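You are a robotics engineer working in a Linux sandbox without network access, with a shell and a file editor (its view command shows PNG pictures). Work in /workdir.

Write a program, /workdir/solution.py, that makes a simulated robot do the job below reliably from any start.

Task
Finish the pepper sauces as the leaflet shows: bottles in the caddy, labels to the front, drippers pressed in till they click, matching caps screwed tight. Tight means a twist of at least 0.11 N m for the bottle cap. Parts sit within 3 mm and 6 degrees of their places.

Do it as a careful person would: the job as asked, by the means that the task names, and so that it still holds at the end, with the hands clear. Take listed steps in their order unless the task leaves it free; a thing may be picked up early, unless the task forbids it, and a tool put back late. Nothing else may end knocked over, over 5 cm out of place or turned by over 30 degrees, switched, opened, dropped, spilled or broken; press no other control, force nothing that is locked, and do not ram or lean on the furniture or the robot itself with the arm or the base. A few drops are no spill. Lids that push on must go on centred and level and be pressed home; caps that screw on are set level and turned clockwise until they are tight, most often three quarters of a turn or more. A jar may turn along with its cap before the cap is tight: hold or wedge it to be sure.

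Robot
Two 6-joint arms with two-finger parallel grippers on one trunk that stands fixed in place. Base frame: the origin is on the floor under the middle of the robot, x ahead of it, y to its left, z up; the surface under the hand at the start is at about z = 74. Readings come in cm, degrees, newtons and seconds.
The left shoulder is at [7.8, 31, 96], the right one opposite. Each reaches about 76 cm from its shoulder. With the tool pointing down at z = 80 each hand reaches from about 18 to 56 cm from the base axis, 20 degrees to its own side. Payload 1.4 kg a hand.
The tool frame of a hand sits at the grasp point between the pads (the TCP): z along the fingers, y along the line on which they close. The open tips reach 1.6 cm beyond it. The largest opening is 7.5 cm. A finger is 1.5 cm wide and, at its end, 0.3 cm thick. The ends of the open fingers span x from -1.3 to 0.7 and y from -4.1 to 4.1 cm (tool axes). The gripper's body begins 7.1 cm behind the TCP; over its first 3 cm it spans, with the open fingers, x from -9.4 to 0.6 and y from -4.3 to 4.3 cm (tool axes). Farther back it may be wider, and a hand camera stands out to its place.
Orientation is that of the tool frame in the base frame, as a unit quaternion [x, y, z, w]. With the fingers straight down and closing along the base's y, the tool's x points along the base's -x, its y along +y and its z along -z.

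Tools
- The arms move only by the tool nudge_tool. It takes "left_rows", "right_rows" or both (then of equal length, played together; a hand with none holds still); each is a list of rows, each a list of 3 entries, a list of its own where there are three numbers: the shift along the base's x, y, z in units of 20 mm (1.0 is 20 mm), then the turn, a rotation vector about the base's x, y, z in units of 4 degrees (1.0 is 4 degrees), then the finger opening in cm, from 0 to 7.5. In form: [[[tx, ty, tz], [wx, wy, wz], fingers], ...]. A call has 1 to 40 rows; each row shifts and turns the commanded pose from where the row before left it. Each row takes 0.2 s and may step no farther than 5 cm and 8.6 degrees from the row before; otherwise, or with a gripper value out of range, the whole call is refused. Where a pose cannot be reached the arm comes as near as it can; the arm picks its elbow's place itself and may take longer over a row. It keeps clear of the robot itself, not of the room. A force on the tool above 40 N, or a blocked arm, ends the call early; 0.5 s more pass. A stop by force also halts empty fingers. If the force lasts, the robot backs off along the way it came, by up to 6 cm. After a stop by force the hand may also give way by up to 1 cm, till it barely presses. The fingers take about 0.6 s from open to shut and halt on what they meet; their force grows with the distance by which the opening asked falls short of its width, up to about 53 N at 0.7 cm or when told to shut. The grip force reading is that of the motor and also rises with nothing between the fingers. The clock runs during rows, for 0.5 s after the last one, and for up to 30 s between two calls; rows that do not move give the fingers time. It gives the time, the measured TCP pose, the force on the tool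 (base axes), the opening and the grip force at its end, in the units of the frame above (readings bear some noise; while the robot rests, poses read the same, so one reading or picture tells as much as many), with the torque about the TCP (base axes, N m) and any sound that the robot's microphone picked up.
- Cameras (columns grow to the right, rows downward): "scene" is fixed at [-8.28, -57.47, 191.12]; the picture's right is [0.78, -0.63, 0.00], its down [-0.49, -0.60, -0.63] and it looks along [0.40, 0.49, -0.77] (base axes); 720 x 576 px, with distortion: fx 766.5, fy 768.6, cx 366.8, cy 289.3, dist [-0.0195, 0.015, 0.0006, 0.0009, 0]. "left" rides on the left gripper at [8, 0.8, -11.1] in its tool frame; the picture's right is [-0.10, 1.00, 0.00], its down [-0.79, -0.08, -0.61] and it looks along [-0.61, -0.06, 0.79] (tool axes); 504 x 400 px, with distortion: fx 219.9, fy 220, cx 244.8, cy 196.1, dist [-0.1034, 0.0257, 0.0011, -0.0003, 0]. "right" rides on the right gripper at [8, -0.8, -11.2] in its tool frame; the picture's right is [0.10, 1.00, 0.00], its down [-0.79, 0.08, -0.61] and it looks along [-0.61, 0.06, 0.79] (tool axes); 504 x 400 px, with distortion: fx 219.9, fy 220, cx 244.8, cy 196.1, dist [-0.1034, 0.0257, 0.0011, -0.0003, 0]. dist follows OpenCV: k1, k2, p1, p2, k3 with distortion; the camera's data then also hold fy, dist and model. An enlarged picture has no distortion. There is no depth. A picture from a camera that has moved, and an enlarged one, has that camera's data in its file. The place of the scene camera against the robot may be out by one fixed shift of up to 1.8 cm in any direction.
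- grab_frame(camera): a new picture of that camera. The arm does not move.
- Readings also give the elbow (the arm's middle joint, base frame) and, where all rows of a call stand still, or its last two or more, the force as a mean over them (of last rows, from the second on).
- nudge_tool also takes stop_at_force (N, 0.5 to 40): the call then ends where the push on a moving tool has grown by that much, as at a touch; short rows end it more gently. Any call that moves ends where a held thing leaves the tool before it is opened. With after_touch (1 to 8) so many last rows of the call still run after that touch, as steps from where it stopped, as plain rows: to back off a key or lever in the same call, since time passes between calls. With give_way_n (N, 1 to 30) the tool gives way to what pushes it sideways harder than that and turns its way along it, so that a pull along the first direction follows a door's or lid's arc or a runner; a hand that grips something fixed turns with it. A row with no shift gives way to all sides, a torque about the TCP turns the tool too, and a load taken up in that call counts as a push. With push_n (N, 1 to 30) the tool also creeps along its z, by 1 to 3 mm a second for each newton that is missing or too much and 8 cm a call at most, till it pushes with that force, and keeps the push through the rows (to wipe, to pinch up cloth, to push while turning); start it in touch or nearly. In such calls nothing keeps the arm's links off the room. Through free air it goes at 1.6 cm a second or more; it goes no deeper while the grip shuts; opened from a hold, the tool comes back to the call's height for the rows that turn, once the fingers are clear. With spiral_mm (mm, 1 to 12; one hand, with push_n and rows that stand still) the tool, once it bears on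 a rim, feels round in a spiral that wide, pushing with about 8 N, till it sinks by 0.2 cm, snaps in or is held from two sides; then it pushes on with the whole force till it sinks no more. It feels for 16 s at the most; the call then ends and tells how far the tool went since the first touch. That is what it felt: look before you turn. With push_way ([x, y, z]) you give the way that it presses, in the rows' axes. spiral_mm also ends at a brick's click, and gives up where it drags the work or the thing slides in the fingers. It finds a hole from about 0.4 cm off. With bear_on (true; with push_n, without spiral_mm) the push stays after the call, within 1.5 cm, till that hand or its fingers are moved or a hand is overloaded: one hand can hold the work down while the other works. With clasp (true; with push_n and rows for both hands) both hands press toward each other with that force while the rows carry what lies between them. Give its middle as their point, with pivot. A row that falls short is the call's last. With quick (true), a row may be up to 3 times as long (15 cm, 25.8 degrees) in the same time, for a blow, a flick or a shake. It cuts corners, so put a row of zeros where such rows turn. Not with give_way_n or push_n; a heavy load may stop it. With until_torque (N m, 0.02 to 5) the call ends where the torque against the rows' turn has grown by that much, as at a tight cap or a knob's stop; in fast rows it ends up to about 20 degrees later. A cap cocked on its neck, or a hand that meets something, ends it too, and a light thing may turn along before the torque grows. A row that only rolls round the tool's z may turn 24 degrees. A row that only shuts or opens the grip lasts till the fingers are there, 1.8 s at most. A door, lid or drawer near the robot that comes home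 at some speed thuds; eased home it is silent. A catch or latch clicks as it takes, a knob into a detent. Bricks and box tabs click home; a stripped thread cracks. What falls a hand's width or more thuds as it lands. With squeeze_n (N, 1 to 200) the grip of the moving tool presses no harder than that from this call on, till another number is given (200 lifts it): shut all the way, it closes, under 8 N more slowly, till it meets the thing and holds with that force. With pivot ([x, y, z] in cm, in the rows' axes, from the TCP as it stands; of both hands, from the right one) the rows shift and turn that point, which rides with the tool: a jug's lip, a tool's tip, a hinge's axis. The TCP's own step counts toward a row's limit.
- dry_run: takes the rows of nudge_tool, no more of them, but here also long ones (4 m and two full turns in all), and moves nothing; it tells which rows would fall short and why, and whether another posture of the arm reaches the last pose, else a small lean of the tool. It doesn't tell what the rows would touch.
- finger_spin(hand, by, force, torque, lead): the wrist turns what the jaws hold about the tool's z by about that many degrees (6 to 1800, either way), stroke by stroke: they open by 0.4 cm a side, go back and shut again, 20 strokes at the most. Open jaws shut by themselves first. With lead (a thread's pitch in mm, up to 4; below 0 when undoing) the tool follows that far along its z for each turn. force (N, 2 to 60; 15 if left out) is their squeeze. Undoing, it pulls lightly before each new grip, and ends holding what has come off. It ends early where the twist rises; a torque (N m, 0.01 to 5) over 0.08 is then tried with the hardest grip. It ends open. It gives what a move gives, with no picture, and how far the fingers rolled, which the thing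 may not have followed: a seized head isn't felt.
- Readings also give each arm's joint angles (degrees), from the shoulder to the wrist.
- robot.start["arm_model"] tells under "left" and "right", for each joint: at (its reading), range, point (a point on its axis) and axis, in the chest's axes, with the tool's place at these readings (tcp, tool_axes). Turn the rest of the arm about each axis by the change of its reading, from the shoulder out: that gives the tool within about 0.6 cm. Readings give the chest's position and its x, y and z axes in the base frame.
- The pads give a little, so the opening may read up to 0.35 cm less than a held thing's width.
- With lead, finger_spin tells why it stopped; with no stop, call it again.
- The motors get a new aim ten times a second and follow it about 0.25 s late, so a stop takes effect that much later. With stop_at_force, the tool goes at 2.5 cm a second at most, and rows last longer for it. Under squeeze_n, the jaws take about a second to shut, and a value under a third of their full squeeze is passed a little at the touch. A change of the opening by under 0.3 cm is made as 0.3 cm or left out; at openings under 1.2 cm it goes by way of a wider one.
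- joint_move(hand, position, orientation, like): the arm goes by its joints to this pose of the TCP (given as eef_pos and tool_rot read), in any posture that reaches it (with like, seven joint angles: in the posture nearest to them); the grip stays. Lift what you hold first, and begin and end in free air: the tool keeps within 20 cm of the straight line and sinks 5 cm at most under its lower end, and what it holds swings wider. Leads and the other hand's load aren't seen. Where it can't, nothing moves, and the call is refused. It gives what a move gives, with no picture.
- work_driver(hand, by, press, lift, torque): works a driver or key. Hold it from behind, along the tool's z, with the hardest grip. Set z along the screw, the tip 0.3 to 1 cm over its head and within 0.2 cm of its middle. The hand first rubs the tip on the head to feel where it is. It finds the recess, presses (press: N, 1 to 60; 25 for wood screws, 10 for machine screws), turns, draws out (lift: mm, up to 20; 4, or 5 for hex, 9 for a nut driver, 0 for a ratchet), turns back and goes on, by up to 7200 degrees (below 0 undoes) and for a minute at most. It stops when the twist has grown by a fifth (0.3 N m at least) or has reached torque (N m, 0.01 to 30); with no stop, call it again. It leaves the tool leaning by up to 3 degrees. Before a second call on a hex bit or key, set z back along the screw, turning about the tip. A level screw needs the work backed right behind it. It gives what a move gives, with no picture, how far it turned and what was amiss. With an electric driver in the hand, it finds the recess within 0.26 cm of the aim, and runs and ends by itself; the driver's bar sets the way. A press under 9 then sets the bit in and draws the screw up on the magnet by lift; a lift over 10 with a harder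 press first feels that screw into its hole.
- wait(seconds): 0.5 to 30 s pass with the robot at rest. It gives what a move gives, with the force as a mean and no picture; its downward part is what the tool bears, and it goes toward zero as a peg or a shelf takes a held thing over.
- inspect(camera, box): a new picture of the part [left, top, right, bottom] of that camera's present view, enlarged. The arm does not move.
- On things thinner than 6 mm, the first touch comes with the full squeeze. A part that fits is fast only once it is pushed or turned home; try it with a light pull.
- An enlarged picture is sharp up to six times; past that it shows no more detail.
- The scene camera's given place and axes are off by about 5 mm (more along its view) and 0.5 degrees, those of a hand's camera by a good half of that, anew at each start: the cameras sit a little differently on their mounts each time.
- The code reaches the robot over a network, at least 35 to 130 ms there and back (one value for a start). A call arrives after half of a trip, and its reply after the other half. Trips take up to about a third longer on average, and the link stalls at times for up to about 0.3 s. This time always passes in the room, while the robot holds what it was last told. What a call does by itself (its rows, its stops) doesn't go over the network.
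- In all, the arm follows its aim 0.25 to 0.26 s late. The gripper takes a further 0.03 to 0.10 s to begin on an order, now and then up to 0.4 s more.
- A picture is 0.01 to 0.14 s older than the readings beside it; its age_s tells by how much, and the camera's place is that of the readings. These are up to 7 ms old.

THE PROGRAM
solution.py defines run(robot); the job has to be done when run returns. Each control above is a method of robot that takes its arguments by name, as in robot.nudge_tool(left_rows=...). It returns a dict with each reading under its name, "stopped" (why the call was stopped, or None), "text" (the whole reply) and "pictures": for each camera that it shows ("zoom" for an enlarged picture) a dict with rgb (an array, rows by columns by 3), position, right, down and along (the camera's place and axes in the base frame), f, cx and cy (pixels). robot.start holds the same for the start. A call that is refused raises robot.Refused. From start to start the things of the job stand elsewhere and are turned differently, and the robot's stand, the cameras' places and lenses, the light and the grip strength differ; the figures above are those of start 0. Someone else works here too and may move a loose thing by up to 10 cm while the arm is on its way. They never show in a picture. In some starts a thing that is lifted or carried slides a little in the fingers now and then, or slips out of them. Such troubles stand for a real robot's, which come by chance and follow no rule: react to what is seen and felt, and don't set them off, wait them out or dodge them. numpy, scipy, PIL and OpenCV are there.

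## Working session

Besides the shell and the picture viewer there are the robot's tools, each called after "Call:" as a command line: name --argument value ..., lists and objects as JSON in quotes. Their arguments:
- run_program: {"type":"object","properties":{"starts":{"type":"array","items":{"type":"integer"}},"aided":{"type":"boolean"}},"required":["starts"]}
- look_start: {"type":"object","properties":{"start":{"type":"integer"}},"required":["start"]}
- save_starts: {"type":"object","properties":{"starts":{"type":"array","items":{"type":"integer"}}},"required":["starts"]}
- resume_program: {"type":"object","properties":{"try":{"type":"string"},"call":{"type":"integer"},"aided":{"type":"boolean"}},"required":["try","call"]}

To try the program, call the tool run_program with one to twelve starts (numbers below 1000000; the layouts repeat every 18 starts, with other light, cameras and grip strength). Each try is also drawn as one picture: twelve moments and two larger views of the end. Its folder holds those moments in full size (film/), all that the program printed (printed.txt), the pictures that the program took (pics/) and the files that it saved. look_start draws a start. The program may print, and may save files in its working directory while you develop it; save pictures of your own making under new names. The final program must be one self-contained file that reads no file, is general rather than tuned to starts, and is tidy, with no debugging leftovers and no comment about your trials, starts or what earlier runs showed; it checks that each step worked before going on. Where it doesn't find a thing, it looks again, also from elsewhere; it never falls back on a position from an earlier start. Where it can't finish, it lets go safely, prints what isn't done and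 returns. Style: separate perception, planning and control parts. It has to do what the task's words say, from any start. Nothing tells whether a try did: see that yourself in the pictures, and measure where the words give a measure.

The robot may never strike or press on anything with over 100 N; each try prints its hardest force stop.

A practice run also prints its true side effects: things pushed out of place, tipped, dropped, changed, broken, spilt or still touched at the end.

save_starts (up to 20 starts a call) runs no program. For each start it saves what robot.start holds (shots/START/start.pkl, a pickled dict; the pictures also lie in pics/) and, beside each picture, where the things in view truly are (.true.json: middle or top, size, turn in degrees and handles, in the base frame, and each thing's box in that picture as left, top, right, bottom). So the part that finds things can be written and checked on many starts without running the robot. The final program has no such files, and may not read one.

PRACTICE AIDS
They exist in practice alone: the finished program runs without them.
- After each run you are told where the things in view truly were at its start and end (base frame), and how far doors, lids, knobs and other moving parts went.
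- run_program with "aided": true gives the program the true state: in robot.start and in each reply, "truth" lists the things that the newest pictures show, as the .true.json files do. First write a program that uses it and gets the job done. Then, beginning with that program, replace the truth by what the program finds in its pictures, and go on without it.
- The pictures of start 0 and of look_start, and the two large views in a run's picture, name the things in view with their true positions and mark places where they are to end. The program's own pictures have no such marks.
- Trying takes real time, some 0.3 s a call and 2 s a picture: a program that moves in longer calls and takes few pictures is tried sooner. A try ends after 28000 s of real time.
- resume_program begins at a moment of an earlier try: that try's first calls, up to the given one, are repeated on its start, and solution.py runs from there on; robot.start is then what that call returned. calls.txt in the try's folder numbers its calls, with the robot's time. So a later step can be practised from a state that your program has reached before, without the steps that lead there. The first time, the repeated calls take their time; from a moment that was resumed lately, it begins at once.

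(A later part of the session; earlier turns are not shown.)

```bash
cd /workdir/dev; cat src/a_geometry.py; cat src/b_perception.py
```

```text
"""Finish the pepper sauce set: bottles into the caddy, drippers pressed in, caps screwed tight.

Lengths are in cm and angles in degrees. A pose is a 4 x 4 matrix in the base frame.
The file has five parts: geometry, perception, planning, control and the job itself.
"""
import functools
import itertools

import cv2
import numpy as np
from numpy.linalg import inv, norm
from scipy.ndimage import gaussian_filter1d
from scipy.spatial.transform import Rotation

# ======================================================================================
# Geometry: poses and the shapes of the parts and of the hand
# ======================================================================================

TABLE = 74.0
UP = np.array([0.0, 0.0, 1.0])
COLOURS = ("green", "yellow", "red")    # left to right, as on the leaflet and the caddy's strip
POCKET_PITCH, POCKET_FLOOR, CADDY_TOP = 7.5, 1.0, 4.0
BOTTLE_TOP, CAP_TOP, REST_TOP, REST_PITCH = 11.8, 3.5, 1.6, 5.0
CAP_LOOSE, CAP_TIGHT = BOTTLE_TOP - 0.65, BOTTLE_TOP - 1.25     # where a cap's rim stands on its bottle
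PLUG, FLANGE, SPOUT = 0.8, 0.92, 1.71   # a dripper's frame lies on the underside of its flange
FINGERTIP, OPEN = 1.6, 7.5


def turn(vector):
    """The rotation matrix of a rotation vector. Like the helpers below, it also takes stacks."""
    vector = np.array(vector, float)
    return Rotation.from_rotvec(vector.reshape(-1, 3), degrees=True).as_matrix().reshape(*vector.shape, 3)


def turn_of(frame):
    matrix = frame[..., :3, :3]
    return Rotation.from_matrix(matrix.reshape(-1, 3, 3)).as_rotvec(degrees=True).reshape(matrix.shape[:-1])


def about_z(angle):
    return turn(np.multiply.outer(angle, UP))


def spun(angle):
    return pose(rotation=about_z(angle))


def pose(position=(0, 0, 0), rotation=np.eye(3)):
    result = np.zeros((*np.broadcast_shapes(np.shape(position)[:-1], rotation.shape[:-2]), 4, 4))
    result[..., :3, :3], result[..., :3, 3], result[..., 3, 3] = rotation, position, 1
    return result


def place_of(frame):
    return frame[..., :3, 3]


def upright(place, yaw=0.0, z=TABLE):
    return pose(np.asarray(place, float)[..., :2] @ np.eye(2, 3) + z * UP, about_z(yaw))


def apply(frame, points):
    offset = place_of(frame) if np.ndim(points) == 1 or frame.ndim == 2 else place_of(frame)[..., None, :]
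    return np.asarray(points, float) @ frame[..., :3, :3].swapaxes(-1, -2) + offset


def shifted(frame, shift):
    return pose(shift) @ frame


def wrap(angle, period=360.0):
    return (angle + period / 2) % period - period / 2


def bearing(vector):
    return np.degrees(np.arctan2(vector[..., 1], vector[..., 0]))


def yaw_of(frame):
    return bearing(frame[..., :3, 0])


def tilt_of(frame):
    """How far a frame's z leans from the vertical, whether it points up or down."""
    return np.degrees(np.arccos(np.minimum(np.abs(frame[..., 2, 2]), 1)))


def levelled(frame, point):
    """The upright pose with the same turn about z that leaves one point of the frame where it is."""
    return pose(apply(frame, point), about_z(yaw_of(frame))) @ pose(-np.asarray(point, float))


def apart(a, b):
    return norm(a[..., :2, 3] - b[..., :2, 3], axis=-1)


def grid(*axes):
    return np.stack(np.meshgrid(*axes, indexing="ij"), -1).reshape(-1, len(axes)).astype(float)


def hand_pose(position, heading, tilt=0.0):
    """The fingers point down, then swing forward by `tilt`; the camera trails the heading."""
    return pose(position, about_z(heading) @ turn(np.multiply.outer(tilt, [0, -1, 0])) @ np.diag([-1.0, 1.0, -1.0]))


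def heading_of(hand):
    return bearing(hand[..., :3, 1]) - 90.0


class Loft:
    """A solid through level sections, each a rounded rectangle.

    A section is (z, half length, half width, corner radius, mark[, x, y]). Its mark tells how its
    rim shows in a picture: 1 as a crease, 0 only in silhouette, -1 not dependably.
    """

    def __init__(self, sections, at=(0, 0), hole=False, glass=False):
        table = np.array([(*row, 0, 0)[:7] for row in sections], float)
        table[:, 5:] += at
        self.table, self.hole, self.glass, self.sharp = table, hole, glass, table[:, 3].max() == 0
        count = 1 if self.sharp else 9
        angles = np.concatenate([np.linspace(0, np.pi / 2, count) + k * np.pi / 2 for k in range(4)])
        signs = np.repeat([[1, 1], [-1, 1], [-1, -1], [1, -1]], count, 0)
        outward = np.c_[np.cos(angles), np.sin(angles)]
        self.rings = np.array([np.c_[signs * [a - r + 1e-4, b - r + 1e-4] + r * outward + [x, y],
                                     np.full(len(angles), z)] for z, a, b, r, _, x, y in table])
        self.next = np.roll(self.rings, -1, 1)
        self.normals = np.cross(self.next[1:] - self.rings[:-1], self.rings[1:] - self.next[:-1])

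    def depth(self, points):
        """How far points lie inside the solid; negative outside."""
        z, table = points[..., 2], self.table
        a, b, r, x, y = (np.interp(z, table[:, 0], table[:, k]) for k in (1, 2, 3, 5, 6))
        dx, dy = np.abs(points[..., 0] - x) - a + r, np.abs(points[..., 1] - y) - b + r
        side = r - np.hypot(np.maximum(dx, 0), np.maximum(dy, 0)) - np.minimum(np.maximum(dx, dy), 0)
        return np.minimum(side, np.minimum(z - table[0, 0], table[-1, 0] - z + self.hole))

    def cloud(self, spacing=1.5):
        """Points that fill a sharp loft, or lie round the rims of a round one."""
        if not self.sharp:
            return self.rings[:, ::4].reshape(-1, 3)
        table, points = self.table, []
        for z in np.linspace(table[0, 0], table[-1, 0], int(np.ptp(table[:, 0]) / spacing) + 2):
            a, b, x, y = (np.interp(z, table[:, 0], table[:, k]) for k in (1, 2, 5, 6))
            points.append(grid(*(np.linspace(m - h, m + h, int(2 * h / spacing) + 2) for m, h in ((x, a), (y, b))), [z]))
        return np.vstack(points)

    def edges(self, eye):
        """Starts and ends of the silhouette and crease segments, seen from `eye`."""
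        facing = np.einsum("ijk,ijk->ij", self.normals, eye - self.rings[:-1]) > 0
        row = np.ones((1, facing.shape[1]), bool)
        faces = np.vstack([row & (eye[2] < self.table[0, 0]), facing, row & (eye[2] > self.table[-1, 0])])
        mark = self.table[:, 4:5]
        rim = ((faces[:-1] != faces[1:]) & (mark >= 0)) | ((faces[:-1] | faces[1:]) & (mark > 0))
        before = np.roll(facing, 1, 1)
        side = (facing | before) if self.sharp else (facing != before)
        if self.hole:
            rim, side = row & (mark > 0), side & False
        return (np.vstack([self.rings[rim], self.rings[:-1][side]]),
                np.vstack([self.next[rim], self.rings[1:][side]]))


class Shape:
    """A union of lofts, less the lofts that are holes."""

    def __init__(self, *lofts):
        self.lofts = lofts
        self.solids = [loft for loft in lofts if not loft.hole]
        self.corners = np.vstack([loft.rings.reshape(-1, 3) for loft in self.solids])
        self.middle = (self.corners.min(0) + self.corners.max(0)) / 2
        self.radius = norm(self.corners - self.middle, axis=1).max()
        self.cloud = np.vstack([loft.cloud() for loft in self.solids])
        rim = lofts[0].rings[0][::1 if lofts[0].sharp else 4]
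        self.foot = np.linspace(rim, np.roll(rim, 1, 0), 12 if lofts[0].sharp else 2, endpoint=False).reshape(-1, 3)

    def depth(self, points):
        depth = np.max([loft.depth(points) for loft in self.solids], 0)
        for loft in self.lofts:
            if loft.hole:
                depth = np.minimum(depth, -loft.depth(points))
        return depth

    def edges(self, eye):
        starts, ends = zip(*(loft.edges(eye) for loft in self.lofts))
        return np.vstack(starts), np.vstack(ends)


def circle(z, radius, mark=0):
    return z, radius, radius, radius, mark


def dripper_head(at=(0, 0), z=0.0):
    return (Loft([circle(z, 1.0), circle(z + FLANGE, 1.0, 1)], at),
            Loft([circle(z + FLANGE, 0.47, -1), circle(z + SPOUT, 0.31, 1)], at),
            Loft([circle(z + SPOUT - 0.2, 0.11), circle(z + SPOUT, 0.11, 1)], at, hole=True))


@functools.lru_cache(64)
def hand_shape(opening):
    """The two fingers and the gripper's body, in the tool frame."""
    profile = ((-7.5, -9.4, 2.2), (-5.2, -6.0, 2.2), (-3.0, -3.5, 1.3), (-1.3, -2.2, 0.6), (1.6, -0.35, 0.25))
    fingers = [Loft([(z, (0.58 - back) / 2, thick / 2, 0, 0, (0.58 + back) / 2, sign * (opening + thick) / 2)
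                     for z, back, thick in profile]) for sign in (-1, 1)]
    return Shape(*fingers, Loft([(-11.0, 5.0, 5.6, 0, 0, -4.4, 0), (-6.0, 4.1, 5.6, 0, 0, -3.5, 0)]))


CADDY = Shape(Loft([(0, 11.8, 4.0, 0, -1), (CADDY_TOP, 11.8, 4.0, 0, 1)]),
              *(Loft([(POCKET_FLOOR, 2.07, 2.07, 0, 0), (3.77, 2.07, 2.07, 0, 1), (CADDY_TOP, 2.25, 2.25, 0, 1)],
                     (k * POCKET_PITCH, 0), hole=True) for k in (-1, 0, 1)))
NECK = Shape(Loft([circle(9.0, 1.113, -1), circle(10.44, 1.113, -1)]),
             Loft([circle(10.44, 1.113, 1), circle(BOTTLE_TOP, 1.113, 1)], glass=True),
             Loft([circle(11.0, 0.635), circle(BOTTLE_TOP, 0.635, 1)], hole=True))
BOTTLE = Shape(Loft([(0, 1.97, 1.97, 0.5, 0), (7.8, 1.97, 1.97, 0.5, 0), (9.48, 0.79, 0.79, 0.17, -1)]), *NECK.lofts)
CAP = Shape(Loft([circle(0, 1.495), circle(3.33, 1.495, 1), circle(CAP_TOP, 1.35, 1)]))
DRIPPER = Shape(*dripper_head())
PLUGGED = Shape(*BOTTLE.solids, *dripper_head(z=BOTTLE_TOP))
REST = Shape(Loft([(0, 7.5, 2.0, 0, -1), (REST_TOP, 7.5, 2.0, 0, 1)]))


class Thing:
    """A part of the job. It rides on its carrier, which is another part or an arm, or lies loose."""

    def __init__(self, name, shape, colour, period=0):
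        self.name, self.shape, self.colour = name, shape, colour
        self.period = period        # the turn after which its shape looks the same; 0 if it is round
        self.faces = np.zeros(360 // (period or 360))   # evidence for each side being the front
        self.carrier = self.local = self.seat = None
        self.doubt = 0.0            # how far off its place may be

    @property
    def known(self):
        return self.local is not None and (not self.seated or self.carrier.known)

    @property
    def seated(self):
        return isinstance(self.carrier, Thing)

    @property
    def base(self):
        """The thing at the bottom of its stack."""
        return self.carrier.base if self.seated else self

    @property
    def pose(self):
        return self.local if self.carrier is None else self.carrier.pose @ self.local

    def put(self, frame, carrier=None):
        self.carrier, self.local = carrier, frame if carrier is None else inv(carrier.pose) @ frame

    def sit(self, carrier, seat):
        self.carrier, self.local, self.seat = carrier, seat, seat

    def forget(self):
        self.carrier = self.local = None
        self.faces[:] = 0

    def rides_on(self, other):
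        return self.carrier is other or (self.seated and self.carrier.rides_on(other))

    @property
    def front(self):
        """The turn from its pose to the one that has its label or strip toward -y, or None while in doubt."""
        order = np.argsort(self.faces)
        best, second = self.faces[order[-1]], self.faces[order[-2]]
        if best - second > 0.5 and (best > 0.5 or second < -0.5):
            return spun(order[-1] * self.period)
        return None


# ======================================================================================
# Perception: colour masks, coarse matching and edge fitting of the known shapes
# ======================================================================================

USUAL_WOOD = np.array([0.15, 0.26, 5.12])


def chroma(rgb):
    """Log red over green, log green over blue, and log brightness."""
    log = np.log(cv2.GaussianBlur(rgb, (0, 0), 0.8).astype(np.float32) + 8)
    return np.dstack([log[..., 0] - log[..., 1], log[..., 1] - log[..., 2], log.mean(2)])


def camera_pose(picture):
    axes = np.array([picture["right"], picture["down"], picture["along"]]).T
    return pose(picture["position"], Rotation.from_matrix(axes).as_matrix())


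class View:
    """A picture without distortion and the pose of its camera. Colours count from the table's wood."""

    def __init__(self, picture, frame, wood=USUAL_WOOD):
        self.rgb, self.frame = np.ascontiguousarray(picture["rgb"]), frame
        self.f, self.centre = float(picture["f"]), np.array([picture["cx"], picture["cy"]], float)
        self.size = np.array(self.rgb.shape[1::-1])
        self.blind = np.zeros(self.rgb.shape[:2], np.uint8)
        if "dist" in picture:
            lens = np.array([[self.f, 0, self.centre[0]], [0, self.f, self.centre[1]], [0, 0, 1]])
            raw = lens.copy()
            raw[1, 1] = picture.get("fy", self.f)
            self.rgb = cv2.undistort(self.rgb, raw, np.asarray(picture["dist"], float), None, lens)
        self.log = np.log(self.rgb.astype(np.float32) + 20)
        self.tint = chroma(self.rgb) - np.asarray(wood, np.float32)

    @property
    def eye(self):
        return self.frame[:3, 3]

    def project(self, points):
        local = (np.asarray(points) - self.eye) @ self.frame[:3, :3]
        return self.f * local[..., :2] / np.maximum(local[..., 2:], 0.5) + self.centre

    def ray(self, pixels):
        flat = (np.asarray(pixels, float) - self.centre) / self.f
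        return np.concatenate([flat, np.ones(flat.shape[:-1] + (1,))], -1) @ self.frame[:3, :3].T

    def on_level(self, pixels, z):
        ray = self.ray(pixels)
        return self.eye + ray * (z - self.eye[2]) / np.minimum(ray[..., 2:], -1e-3)

    def lookup(self, image, points):
        """The image's values at points in space, and which of the points are in open view."""
        pixels = np.rint(self.project(points)).astype(int)
        inside = ((pixels >= 3) & (pixels < self.size - 3)).all(-1)
        x, y = np.moveaxis(np.clip(pixels, 0, self.size - 1), -1, 0)
        return image[y, x], inside & (self.blind[y, x] == 0)

    def silhouette(self, shape, frame, glass=1):
        image = np.zeros(self.blind.shape, np.uint8)
        for loft in shape.solids:
            rings = np.clip(self.project(apply(frame, loft.rings)), -5000, 5000)
            for band in zip(rings[:-1], rings[1:]):
                hull = cv2.convexHull(np.rint(np.vstack(band)).astype(np.int32))
                cv2.fillConvexPoly(image, hull, glass if loft.glass else 1)
        return image

    def mask(self, colour):
        a, b, light = np.moveaxis(self.tint, 2, 0)
        if colour == "green":
            olive = (a < 0) & (b > 0.2) & ((b < 0.55) | (light < -0.6))
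            return olive | (a < -0.19) & (b > -0.08) & (a < b - 0.3)
        if colour == "yellow":
            return (a > -0.15) & (a < 0.36) & (b > 0.28) & (b > 1.8 * a + 0.12) & ~self.mask("green")
        if colour == "red":
            return (a > 0.33) & (b < 0.9 * a - 0.27)
        if colour == "brown":
            return (a > 0.09) & (a < 0.55) & (b > 0.9 * a - 0.27) & (b < 1.2 * a + 0.07)
        if colour == "white":
            return (a < -0.03) & (a > -0.25) & (b < -0.07) & (light > -0.75)
        if colour == "wood":
            return (np.abs(a - 0.01) < 0.08) & (b > -0.1) & (b < 0.2) & (light > -0.9)
        return (a > -0.17) & (a < 0.08) & (b > -0.35) & (b < 0.15)      # paper, in any light


def wood_colour(view):
    """The table's colour for this camera, from the stretch of it in front of the robot."""
    tint, seen = view.lookup(view.tint, grid(range(30, 60), range(-40, 40), [TABLE]))
    wood = tint[seen & (np.abs(tint[:, 0]) < 0.15) & (np.abs(tint[:, 1] - 0.03) < 0.16) & (tint[:, 2] > -0.8)]
    return USUAL_WOOD + (np.median(wood, 0) if len(wood) > 40 else 0)


def table_edge(view, nearest):
    """How near to the robot the picture shows unbroken table, going back from x = `nearest`."""
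    wood = view.mask("wood") & (view.tint[..., 2] > -0.5)
    for x in np.arange(nearest, 12, -0.5):
        values, seen = view.lookup(wood, grid([x], range(-20, 21), [TABLE]))
        if seen.sum() < 12 or values[seen].mean() < 0.6:
            break
        nearest = x
    return nearest


def visible_edges(view, shape, frame, others, spacing=4.0):
    """Points along the shape's edges that nothing hides, with the edges' directions."""
    eye = apply(inv(frame), view.eye)
    starts, ends = shape.edges(eye)
    lengths = norm(view.project(apply(frame, ends)) - view.project(apply(frame, starts)), axis=1).clip(1e-6, 2000)
    run = np.r_[0, np.cumsum(lengths)]
    at = np.arange(spacing / 2, run[-1], spacing)
    index = np.searchsorted(run, at) - 1
    along = (ends - starts)[index]
    points = starts[index] + along * ((at - run[index]) / lengths[index])[:, None]
    shown = view.lookup(view.blind, apply(frame, points))[1]
    points, along = points[shown], along[shown]
    toward = (eye - points) / norm(eye - points, axis=1, keepdims=True)
    sight = points[:, None] + toward[:, None] * np.r_[0, np.geomspace(0.1, 14, 30)][:, None]
    hidden = (shape.depth(sight) > 0.03).any(1)
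    for other, other_frame in others:
        hidden |= (other.depth(apply(inv(other_frame) @ frame, sight)) > 0.03).any(1)
    return points[~hidden], along[~hidden] / norm(along[~hidden], axis=1, keepdims=True)


def edge_pixels(view, frame, points, along):
    """Where edge points lie in the picture, and the directions across their edges."""
    pixels = view.project(apply(frame, points))
    tangents = view.project(apply(frame, points + 0.01 * along)) - pixels
    return pixels, tangents[:, ::-1] * [1, -1] / (norm(tangents, axis=1, keepdims=True) + 1e-12)


def edge_strength(slope):
    """A change of colour counts for more than one of brightness, which a shadow also makes."""
    grey = slope.mean(-1, keepdims=True)
    return np.sqrt(grey[..., 0] ** 2 + 3 * ((slope - grey) ** 2).sum(-1))


def profiles(image, pixels, normals, steps):
    """The image across each of the points, averaged a little way along the edge."""
    tangents = normals[:, ::-1] * [1, -1]
    taps = (pixels[:, None, None] + normals[:, None, None] * steps[:, None, None]
            + tangents[:, None, None] * np.arange(-2.0, 3.0)[:, None]).astype(np.float32).reshape(len(pixels), -1, 2)
    values = cv2.remap(np.float32(image), taps[..., 0], taps[..., 1], cv2.INTER_LINEAR, borderMode=cv2.BORDER_REPLICATE)
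    return values.reshape(len(pixels), len(steps), 5, -1).mean(2)


def edge_peaks(view, pixels, normals, reach, mask=None, expected=None):
    """Offsets and strengths of the edges across each point: those of the picture, or those of a
    mask that run the same way round as the expected one's."""
    steps = np.arange(-reach - 3, reach + 4.0)
    slope = gaussian_filter1d(profiles(view.log if mask is None else mask, pixels, normals, steps),
                              1.0, 1, order=1, mode="nearest")
    if mask is None:
        strength = edge_strength(slope)
    else:
        sense = np.rint(np.diff(profiles(expected, pixels, normals, np.array([-2.5, 2.5]))[..., 0]))
        strength = 0.25 * np.maximum(slope[..., 0] * sense, 0)
    before, here, after = strength[:, 2:-4], strength[:, 3:-3], strength[:, 4:-2]
    offsets = steps[3:-3] + 0.5 * (before - after) / np.minimum(before - 2 * here + after, -1e-6)
    return offsets, np.where((here > before) & (here >= after) & (here > 0.012), here, 0)


class Fit:
    """A fitted pose, with the share and the number of the edge points that the picture bears out."""

    def __init__(self, frame, share=0.0, count=0, spread=None):
        self.frame, self.share, self.count, self.score = frame, share, count, 0.0
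        self.spread = np.full(6, 9.0) if spread is None else spread

    def merit(self):
        return self.share + self.score / 2


def fit_edges(view, shape, guess, slack, others=(), mask=None, axes=np.eye(4)):
    """Move the shape till its edges lie on the picture's, and first on a mask's outline if one is given.
    `slack` is the doubt in the guess: three shifts along and three turns about the `axes`."""
    axes, rough, reaches = np.kron(np.eye(2), axes[:3, :3]), () if mask is None else (16, 8), (5, 3, 3)
    prior = axes @ np.diag(np.r_[slack[:3], np.radians(slack[3:])] ** -2.0) @ axes.T
    frame = guess
    for stage, reach in enumerate((*rough, *reaches)):
        points, along = visible_edges(view, shape, frame, others)
        if len(points) < 10:
            return Fit(frame)
        pixels, normals = edge_pixels(view, frame, points, along)
        outline = (mask, view.silhouette(shape, frame, glass=0)) if stage < len(rough) else ()
        offsets, strengths = edge_peaks(view, pixels, normals, reach, *outline)
        for width in np.geomspace(0.6 * reach, max(0.25 * reach, 0.7), 4):
            world, middle = apply(frame, points), apply(frame, shape.middle)
            gaps = offsets - ((view.project(world) - pixels) * normals).sum(1, keepdims=True)
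            votes = np.sqrt(np.minimum(strengths / 0.08, 1)) * np.exp(-0.5 * (gaps / width) ** 2)
            best = np.arange(len(points)), votes.argmax(1)
            gap, vote = gaps[best], votes[best]
            local = (world - view.eye) @ view.frame[:3, :3]
            pull = np.c_[normals, -(normals * local[:, :2]).sum(1) / local[:, 2]] * view.f / local[:, 2:]
            pull = pull @ view.frame[:3, :3].T
            jacobian = np.c_[pull, np.cross(world - middle, pull)]
            weighted = jacobian.T * vote / (2 * width) ** 2
            back = np.r_[apply(guess, shape.middle) - middle, np.radians(turn_of(guess @ inv(frame)))]
            normal = weighted @ jacobian + prior
            step = np.linalg.solve(normal, weighted @ gap + prior @ back)
            rotation = turn(np.degrees(step[3:])) @ frame[:3, :3]
            frame = pose(middle + step[:3] - rotation @ shape.middle, rotation)
    good = (vote > 0.1) & (np.abs(gap) < 1.3)
    spread = np.sqrt(np.diag(inv(normal)))
    return Fit(frame, good.mean(), good.sum(), np.r_[spread[:3], np.degrees(spread[3:])])


def match_edges(view, shape, guess, radius, depth, others=()):
    """Try every place within `radius` across the view and `depth` along it, and give the one at
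    which the shape's edges meet the most edges of the picture."""
    points, along = visible_edges(view, shape, guess, others)
    if len(points) < 10:
        return guess
    middle = apply(guess, points.mean(0))
    distance = (middle - view.eye) @ view.frame[:3, 2]
    scale = min(1.0, 32 * distance / view.f)
    image = cv2.GaussianBlur(cv2.resize(view.log, None, fx=scale, fy=scale, interpolation=cv2.INTER_AREA), (0, 0), 0.9)
    down, right = np.gradient(image, axis=(0, 1))
    pad, maps = int(radius * view.f / distance * scale) + 1, []
    for angle in np.arange(8) * np.pi / 8:
        strength = np.sqrt(np.minimum(edge_strength(right * np.cos(angle) + down * np.sin(angle)) / 0.06, 1))
        maps.append(np.pad(np.float32(strength - cv2.GaussianBlur(strength, (0, 0), 3.0)), pad + 20))
    pixels, normals = edge_pixels(view, guess, points, along)
    bins = np.rint(np.arctan2(normals[:, 1], normals[:, 0]) * 8 / np.pi).astype(int) % 8
    centre, best = view.project(middle), (-np.inf,)
    offsets = np.arange(-pad, pad + 1.0)
    penalty = 0.02 * len(points) * np.add.outer(offsets ** 2, offsets ** 2) / pad ** 2
    for closer in np.linspace(-depth, depth, 2 * int(np.ceil(depth / 0.25)) + 1):
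        grown = centre + (pixels - centre) * distance / (distance - closer)
        corners = np.clip(np.rint((grown + 0.5) * scale - 0.5).astype(int) + 20, 0, np.array(image.shape[1::-1]) + 39)
        score = sum(maps[k][y:y + 2 * pad + 1, x:x + 2 * pad + 1] for k, (x, y) in zip(bins, corners)) - penalty
        y, x = np.unravel_index(score.argmax(), score.shape)
        best = max(best, (score[y, x], closer, x - pad, y - pad))
    _, closer, *moved = best
    return shifted(guess, view.eye + view.ray(centre + np.array(moved) / scale) * (distance - closer) - middle)


def match_mask(view, shape, guess, mask, radius, others=()):
    """Slide the shape over its level, by up to `radius`, to where its silhouette best covers the
    mask and its surroundings do not. Gives the pose and a score from -1 to 1."""
    middle = apply(guess, shape.middle)
    per_cm = view.f / max(norm(middle - view.eye), 1.0)
    evidence = np.where(view.blind > 0, 0, 2.0 * mask - 1).astype(np.float32)
    inside = view.silhouette(shape, guess, glass=0)
    for other, other_frame in others:
        if norm(apply(other_frame, other.middle) - view.eye) < norm(middle - view.eye):
            evidence[view.silhouette(other, other_frame) > 0] = 0
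    scale = min(1.0, 7.0 / per_cm * max(1.0, 3.0 / shape.radius))
    evidence, inside = (cv2.resize(image.astype(np.float32), None, fx=scale, fy=scale, interpolation=cv2.INTER_AREA)
                        for image in (evidence, inside))
    if inside.sum() < 6:
        return guess, -1.0
    band = 2 * max(2, int(0.25 * np.sqrt(inside.sum()) ** 0.85)) + 1
    around = cv2.dilate(inside, np.ones((band, band))) - inside
    kernel = 0.6 * inside / inside.sum() - 0.4 * around / max(around.sum(), 1)
    x, y, w, h = cv2.boundingRect((kernel != 0).astype(np.uint8))
    pad = int(radius * per_cm * scale) + 1
    window = cv2.copyMakeBorder(evidence, pad, pad, pad, pad, cv2.BORDER_CONSTANT)[y:y + h + 2 * pad, x:x + w + 2 * pad]
    _, score, _, where = cv2.minMaxLoc(cv2.matchTemplate(window, kernel[y:y + h, x:x + w], cv2.TM_CCORR))
    moved = view.on_level(view.project(middle) + (np.array(where) - pad) / scale, middle[2])
    return shifted(guess, moved - middle), score


def fingertip_rays(view, tips):
    """The directions in which the two open fingertips are seen, or None against a dark background."""
    rays = []
    for tip in view.project(tips):
        half = int(view.f * 0.06)
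        left, top = np.rint(tip - half).astype(int)
        light = view.tint[max(top, 0):top + 2 * half, max(left, 0):left + 2 * half, 2]
        if light.shape != (2 * half, 2 * half):
            return None
        dark, bright = np.percentile(light[-half // 2:], 8), np.median(light[:half])
        level = np.log((np.exp(dark) + np.exp(bright)) / 2)
        _, labels, stats, _ = cv2.connectedComponentsWithStats((light < min(level, dark + 0.6)).astype(np.uint8))
        finger = np.bincount(labels[-1], minlength=2)[1:].argmax() + 1
        if bright - dark < 0.7 or finger >= len(stats) or stats[finger, cv2.CC_STAT_TOP] < 3:
            return None
        rows, columns = np.nonzero(labels == finger)
        apex = rows <= rows.min() + view.f * 0.004
        if np.ptp(columns[apex]) > view.f * 0.025:
            return None
        rays.append(view.ray([left + columns[apex].mean(), top + rows.min() - 0.5]))
    return rays
```

```bash
cd /workdir/dev; cat src/b_scene.py src/c_planning.py
```

```text
def seeds(view, thing, known):
    """Places at which the picture shows a large enough patch of the thing's colour with table round it,
    and none of the known things."""
    mask, wood = np.uint8(view.mask(thing.colour) & (view.blind == 0)), view.mask("wood")
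    for other in known:
        if other.colour == thing.colour:
            mask[cv2.dilate(view.silhouette(other.shape, other.pose), np.ones((5, 5))) > 0] = 0
    mask = cv2.morphologyEx(cv2.morphologyEx(mask, cv2.MORPH_OPEN, np.ones((2, 2))), cv2.MORPH_CLOSE, np.ones((5, 5)))
    count, labels, stats, middles = cv2.connectedComponentsWithStats(mask)
    found = []
    for label in range(1, count):
        frame, area = upright(view.on_level(middles[label], TABLE + thing.shape.middle[2])), stats[label, cv2.CC_STAT_AREA]
        if area > 15 and 15 < frame[0, 3] < 80 and abs(frame[1, 3]) < 65:
            share = area / max(view.silhouette(thing.shape, frame, glass=0).sum(), 1)
            near, far = (cv2.dilate(np.uint8(labels == label), np.ones((size, size))) for size in (5, 13))
            if 0.2 < share < 3 and wood[far > near].mean() > 0.25:
                found.append((abs(np.log(share / 0.8)), frame))
    return [frame for _, frame in sorted(found, key=lambda seed: seed[0])[:3]]


def share_of(view, mask, points, others=()):
    """The share of the points that lie on the mask, of those in plain sight, and the share in plain sight."""
    values, seen = view.lookup(mask, points)
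    toward = (view.eye - points) / norm(view.eye - points, axis=1, keepdims=True)
    sight = points[:, None] + toward[:, None] * np.linspace(0.3, 18, 36)[:, None]
    for shape, frame in others:
        seen &= ~(shape.depth(apply(inv(frame), sight)) > -0.1).any(1)
    return values[seen].sum() / max(seen.sum(), 1), seen.mean()


def coverage(view, thing, frame, others):
    """How well a thing's colour fills its outline, but for labels and the like, and keeps within it; at most 1."""
    inside, mask = view.silhouette(thing.shape, frame, glass=0), view.mask(thing.colour)
    hidden, distance = view.blind > 0, norm(apply(frame, thing.shape.middle) - view.eye)
    band = np.ones((2 * int(0.8 * view.f / max(distance, 8)) + 1,) * 2)
    around = (cv2.dilate(inside, band) > inside) & ~hidden
    for other, other_frame in others:
        outline = view.silhouette(other, other_frame) > 0
        around &= ~outline
        if norm(apply(other_frame, other.middle) - view.eye) < distance:
            hidden |= outline
    shown = (inside > 0) & ~hidden
    if shown.sum() < 0.2 * inside.sum() + 20:
        return 0.0
    return min(mask[shown].mean() / (0.7 if thing.period else 0.9), 1) - mask[around].sum() / (around.sum() + 1)


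class Scene:
    """Where the parts are, as last seen."""

    def __init__(self):
        self.caddy, self.rest = Thing("caddy", CADDY, "brown", 180), Thing("dripper rest", REST, "brown", 180)
        self.bottles = {colour: Thing(colour + " bottle", BOTTLE, colour, 90) for colour in COLOURS}
        self.caps = {colour: Thing(colour + " cap", CAP, colour) for colour in COLOURS}
        self.drippers = [Thing("dripper", DRIPPER, "white") for _ in COLOURS]
        self.things = [self.caddy, *self.bottles.values(), self.rest, *self.drippers, *self.caps.values()]
        for slot, dripper in enumerate(self.drippers, -1):
            dripper.sit(self.rest, pose([slot * REST_PITCH, 0, REST_TOP]))
        self.near_edge = 60.0

    def loose(self):
        return [thing for thing in self.things if thing.known and thing.carrier is None]

    def missing(self):
        return [thing for thing in self.things if thing.local is None]

    def riders(self, carrier):
        return [thing for thing in self.things if thing.carrier is carrier]

    def pocket(self, colour):
        """Where a bottle belongs in the caddy's frame, with its label toward the caddy's strip."""
        place = pose([(COLOURS.index(colour) - 1) * POCKET_PITCH, 0, POCKET_FLOOR])
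        return self.caddy.front @ place @ inv(self.bottles[colour].front)

    def around(self, thing, frame):
        """The shapes and poses of what may hide a thing that stands at `frame`."""
        nearby = [(other.shape, other.pose) for other in self.things
                  if other is not thing and other.known and not other.rides_on(thing)]
        riding = [(rider.shape, frame @ rider.local) for rider in self.riders(thing)]
        riding += [(top.shape, frame @ rider.local @ top.local) for rider in self.riders(thing) for top in self.riders(rider)]
        return riding + [(shape, at) for shape, at in nearby if apart(at, frame) < shape.radius + thing.shape.radius + 14]

    def gap(self, shape, frame, ignore=()):
        """How far the foot of a shape at each of some poses stays from the loose things."""
        feet, gaps = apply(frame, shape.foot), np.full(frame.shape[:-2], 99.0)
        for other in self.loose():
            if other not in ignore:
                gaps = np.minimum(gaps, norm(feet[..., None, :2] - apply(other.pose, other.shape.foot)[:, :2], axis=-1).min((-1, -2)))
        return gaps

    def examine(self, view, thing, guess, radius, yaws, lean):
        """The best fit of an upright thing near a guess, for a camera whose lean is in doubt by `lean`.
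        Its `score` tells how well its colour fills its outline."""
        shape, mask = thing.shape, view.mask(thing.colour)
        shift = max(1.0, np.radians(lean) * norm(place_of(guess) - view.eye))
        slack = np.array([shift, shift, shift, lean + 1.5, lean + 1.5, 6 if thing.period else 0.1])

        def fitted(frame, outline=None):
            fit = fit_edges(view, shape, frame, slack, self.around(thing, frame), outline)
            fit.score = coverage(view, thing, fit.frame, self.around(thing, fit.frame))
            return fit

        trials = [match_mask(view, shape, guess @ spun(yaw), mask, radius, self.around(thing, guess)) for yaw in yaws]
        fits = [fitted(frame, mask) for frame, score in sorted(trials, key=lambda trial: -trial[1])[:3] if score > 0.1]
        best = max(fits, key=Fit.merit, default=Fit(guess))
        start = levelled(best.frame if radius > 2 else guess, shape.middle)
        for yaw in (0, -10, 10, -20, 20)[:5 if shape is BOTTLE else 1]:
            if best.score > 0.4 and (best.share < 0.86 or yaw == 0):
                frame = match_edges(view, shape, start @ spun(yaw), 1.0, 1.0, self.around(thing, start))
                best = max(best, fitted(frame), key=Fit.merit)
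        return best

    def stands_free(self, view, thing, frame):
        """Whether the table shows round the foot of a thing, as it does not round a drawing or a part of another."""
        ring = thing.shape.foot * (1 + 1.2 / np.abs(thing.shape.foot).max(0).clip(0.1))
        wood, seen = share_of(view, view.mask("wood"), apply(frame, ring), [(thing.shape, frame), *self.around(thing, frame)])
        middle = apply(frame, thing.shape.middle)
        inside = [other.shape.solids[0].depth(apply(inv(other.pose), middle) * [1, 1, 0] + UP) > -1
                  for other in self.loose() if other is not thing]
        return wood > 0.45 and seen > 0.1 and not any(inside)

    def face_points(self, thing, side):
        """Where a bottle's label or the caddy's strip would be if this side were its front, and the way it faces."""
        patch = grid(np.linspace(-10, 10, 30), [-4], [1.8, 2.5, 3.2]) if thing is self.caddy else grid(
            np.linspace(-1.1, 1.1, 7), [-2], np.linspace(4.3, 7.2, 9))
        frame = thing.pose @ spun(side * thing.period)
        return apply(frame, patch), -frame[:3, 1]

    def read_faces(self, view, thing):
        """Add what a picture shows of a bottle's label or of the caddy's strip."""
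        others = self.around(thing, thing.pose)
        for side in range(len(thing.faces)):
            points, normal = self.face_points(thing, side)
            toward = view.eye - points.mean(0)
            if normal @ toward > 0.2 * norm(toward):
                paper, seen = share_of(view, view.mask("paper"), points, others)
                plain = share_of(view, view.mask(thing.colour), points, others)[0]
                thing.faces[side] += (seen > 0.4) * seen * (int(paper > 0.4) - int(paper < 0.15 and plain > 0.4))


# ======================================================================================
# Planning: what the arms can reach, and ways that keep clear of things
# ======================================================================================

JOINTS = [0, 1, 3, 4, 5, 6]     # the arm model lists a seventh joint, which is fixed


class Kinematics:
    """One arm's joints, built from the robot's own model."""

    def __init__(self, model, chest):
        self.rest = np.array(model["at"])[JOINTS]
        self.low, self.high = np.array(model["range"])[JOINTS].T
        self.points = apply(chest, np.array(model["point"])[JOINTS])
        axes = np.array(model["axis"])[JOINTS] @ chest[:3, :3].T
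        self.axes = axes / norm(axes, axis=1, keepdims=True)
        self.tool = chest @ pose(model["tcp"], Rotation.from_matrix(np.array(model["tool_axes"]).T).as_matrix())
        self.shoulder = self.points[0]

    def forward(self, joints):
        """The tool's pose, its shift and turn per degree of each joint, and the joints' places."""
        spins = turn(self.axes * (joints - self.rest)[..., None])
        links = pose(self.points - (spins @ self.points[..., None])[..., 0], spins)
        for k in range(1, 6):
            links[..., k, :, :] = links[..., k - 1, :, :] @ links[..., k, :, :]
        axes, points = ((links[..., :3, :3] @ own[..., None])[..., 0] for own in (self.axes, self.points))
        points, tool = points + place_of(links), links[..., -1, :, :] @ self.tool
        shifts = np.radians(np.cross(axes, place_of(tool)[..., None, :] - points))
        return tool, np.concatenate([shifts, axes], -1).swapaxes(-1, -2), points

    def radial(self, point):
        return bearing(point - self.shoulder)

    def distance(self, point):
        return norm((point - self.shoulder)[..., :2], axis=-1)

    def twist(self, tool):
        """The hand's heading, counted from the way out from the shoulder."""
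        return wrap(heading_of(tool) - self.radial(place_of(tool)))

    def inverse(self, target, joints=None):
        """Joints for poses; they are not numbers where a pose is out of reach."""
        if joints is None:
            joints = np.tile(self.rest, (*target.shape[:-2], 1))
            joints[..., 0] += self.axes[0, 2] * (self.radial(place_of(target)) - self.radial(place_of(self.tool)))
            joints[..., 5] += self.axes[5, 2] * (self.twist(target) - self.twist(self.tool))
        scale = np.array([1, 1, 1, 0.35, 0.35, 0.35])
        for _ in range(20):
            tool, jacobian, _ = self.forward(joints)
            error = scale * np.concatenate([place_of(target - tool), turn_of(target @ inv(tool))], -1)
            found = norm(error, axis=-1, keepdims=True) < 0.003
            if found.all():
                break
            back = jacobian.swapaxes(-1, -2) * scale
            step = np.linalg.solve(back @ back.swapaxes(-1, -2) + 1e-4 * np.eye(6), back @ error[..., None])[..., 0]
            joints = np.clip(joints + step * 25 / np.maximum(np.abs(step).max(-1, keepdims=True), 25), self.low, self.high)
        return np.where(found, joints, np.nan)

    def margin(self, joints):
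        """Degrees left to the nearest joint limit; a nearly straight elbow counts as one."""
        room = np.minimum(joints - self.low - [0, 0, 12, 0, 0, 0], self.high - joints).min(-1)
        return np.nan_to_num(room, nan=-90.0)

    def straight(self, start, target, step=2.5):
        """Poses along a straight way with gentle ends. The heading turns the way round that the wrist allows."""
        swing = self.twist(target) - self.twist(start) + wrap(self.radial(place_of(target)) - self.radial(place_of(start)))
        shift, lean = place_of(target - start), turn_of(about_z(-swing) @ target[:3, :3] @ start[:3, :3].T)
        count = int(1.4 * max(norm(shift) / step, np.hypot(swing, norm(lean)) / 7.0)) + 1
        share = np.arange(1, count + 1) / count
        share -= 0.4 * np.sin(2 * np.pi * share) / (2 * np.pi)
        return pose(place_of(start) + np.outer(share, shift),
                    about_z(swing * share) @ turn(np.outer(share, lean)) @ start[:3, :3])


def box(low, high, frame=np.eye(4)):
    return inv(frame @ pose(np.add(low, high) / 2)), np.subtract(high, low) / 2


class Space:
    """The room that an arm has: between the parts, the robot, the parked other arm and the unsurveyed surroundings."""

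    def __init__(self, scene, arms):
        self.scene, self.arms = scene, arms
        self.fixed = [box((-99, -47, 0), (15, 47, 85))]
        self.fixed += [box(arm.kinematics.shoulder + [-6, -6, -20], arm.kinematics.shoulder + [6, 6, 9]) for arm in arms]
        self.bounds, self.taken = [], np.zeros((0, 3))

    def fence(self):
        """Keep the arms to the stretch of table that the parts take up: beyond it stand the leaflets and other things."""
        scene, self.bounds = self.scene, []
        corners = apply(scene.caddy.pose, CADDY.foot) - [1.5, 0, 0]
        self.taken = np.vstack([self.taken, corners, *(place_of(thing.pose) for thing in scene.loose())])
        for low, high, gap, lean in ((0, 99, 7.0, 20.0), (-99, 15, 4.3, 8.0)):
            own = self.taken[(self.taken[:, 1] > low - 2) & (self.taken[:, 1] < high + 2)]
            foot = pose((own[:, 0].max(initial=40) + gap, 0, TABLE), turn([0, lean, 0]))
            self.bounds.append(box((0, low, 0), (40, high, 27), foot))
        self.bounds.append(box((15, max(self.taken[:, 1].max() + 14, 44), 0), (99, 199, 110)))
        self.bounds.append(box((15, -199, 0), (99, min(self.taken[:, 1].min() - 11, -39), 110)))

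    def clearance(self, arm, joints, opening, load=None, ignore=()):
        """The least gap to anything, for each of some postures. The fingers may come close to the table."""
        boxes = self.fixed + self.bounds
        for thing in self.scene.things:
            if thing.known and thing not in ignore and thing.base is not load:
                boxes += [box(loft.rings.min((0, 1)), loft.rings.max((0, 1)), thing.pose) for loft in thing.shape.solids]
        tools, balls = arm.balls(joints)
        cloud = apply(tools, hand_shape(round(opening, 1)).cloud)
        gaps = np.minimum(cloud[..., 2].min(1) + 2, (balls[..., 2] - balls[..., 3]).min(1)) - TABLE
        if load is not None:
            cloud = np.concatenate([cloud, apply(tools @ load.local, load.shape.cloud)], 1)
        points = np.concatenate([balls[..., :3], cloud], 1).astype(np.float32)
        radii = np.r_[balls[0, :, 3], np.zeros(cloud.shape[1])]
        for frame, half in boxes:
            out = np.abs(apply(frame, points)) - half
            gaps = np.minimum(gaps, (norm(np.maximum(out, 0), axis=-1) + np.minimum(out.max(-1), 0) - radii).min(1))
        other = self.arms[arm is self.arms[0]]
        theirs = other.balls(other.solve(other.parking))[1]
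        between = norm(balls[:, :, None, :3] - theirs[:, :3], axis=-1) - balls[:, :, None, 3] - theirs[:, 3]
        return np.minimum(gaps, between.min((1, 2)) - 2)

    def cost(self, arm, tools, opening, load=None, ignore=()):
        """How awkward each of some hand poses is; infinite where it is out of reach or blocked."""
        flat = tools.reshape(-1, 4, 4)
        joints, cost = arm.solve(flat), np.full(len(flat), np.inf)
        margin = arm.kinematics.margin(joints)
        good = margin > 2
        if good.any():
            gaps = self.clearance(arm, joints[good], opening, load, ignore)
            cramped = np.maximum(2.0 - gaps, 0) ** 2 + 2 * np.maximum(1 - margin[good] / 15, 0)
            cost[good] = np.where(gaps > 0.25, cramped, np.inf)
        return cost.reshape(tools.shape[:-2])

    def way(self, arm, target):
        """Joints along a clear way to a pose, going up and in toward the shoulder as far as need be; or None."""
        kinematics, start, load = arm.kinematics, arm.pose, arm.load
        ends, best = np.array([start, target]), (-np.inf, None)
        opening = arm.width if load else max(arm.width, arm.opening)
        if np.isnan(arm.solve(target)).any():
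            return None
        wanted = min(3.0, self.clearance(arm, np.array([arm.joints, arm.solve(target)]), opening, load).min() - 0.15)
        inward = (kinematics.shoulder - place_of(ends)) * [1, 1, 0] / kinematics.distance(place_of(ends))[:, None]
        for rise, pull in [(None, 0), *sorted(grid([0, 4, 8, 12, 17], [0, 4, 9, 15]).tolist(), key=sum)]:
            stops = [start, target]
            if rise is not None:
                room = np.clip(kinematics.distance(place_of(ends)) - 30, 0, pull)[:, None]
                stops[1:1] = shifted(ends, inward * room + np.outer(ends[:, 2, 3].max() + rise - ends[:, 2, 3], UP))
            path = arm.solve(np.concatenate([kinematics.straight(a, b) for a, b in zip(stops, stops[1:])]))
            if not np.isnan(path).any():
                gap = self.clearance(arm, path, opening, load).min()
                if gap >= wanted:
                    return path
                best = max(best, (gap, path), key=lambda choice: choice[0])
        return best[1] if best[0] > min(wanted - 0.5, 0.8) else None
```

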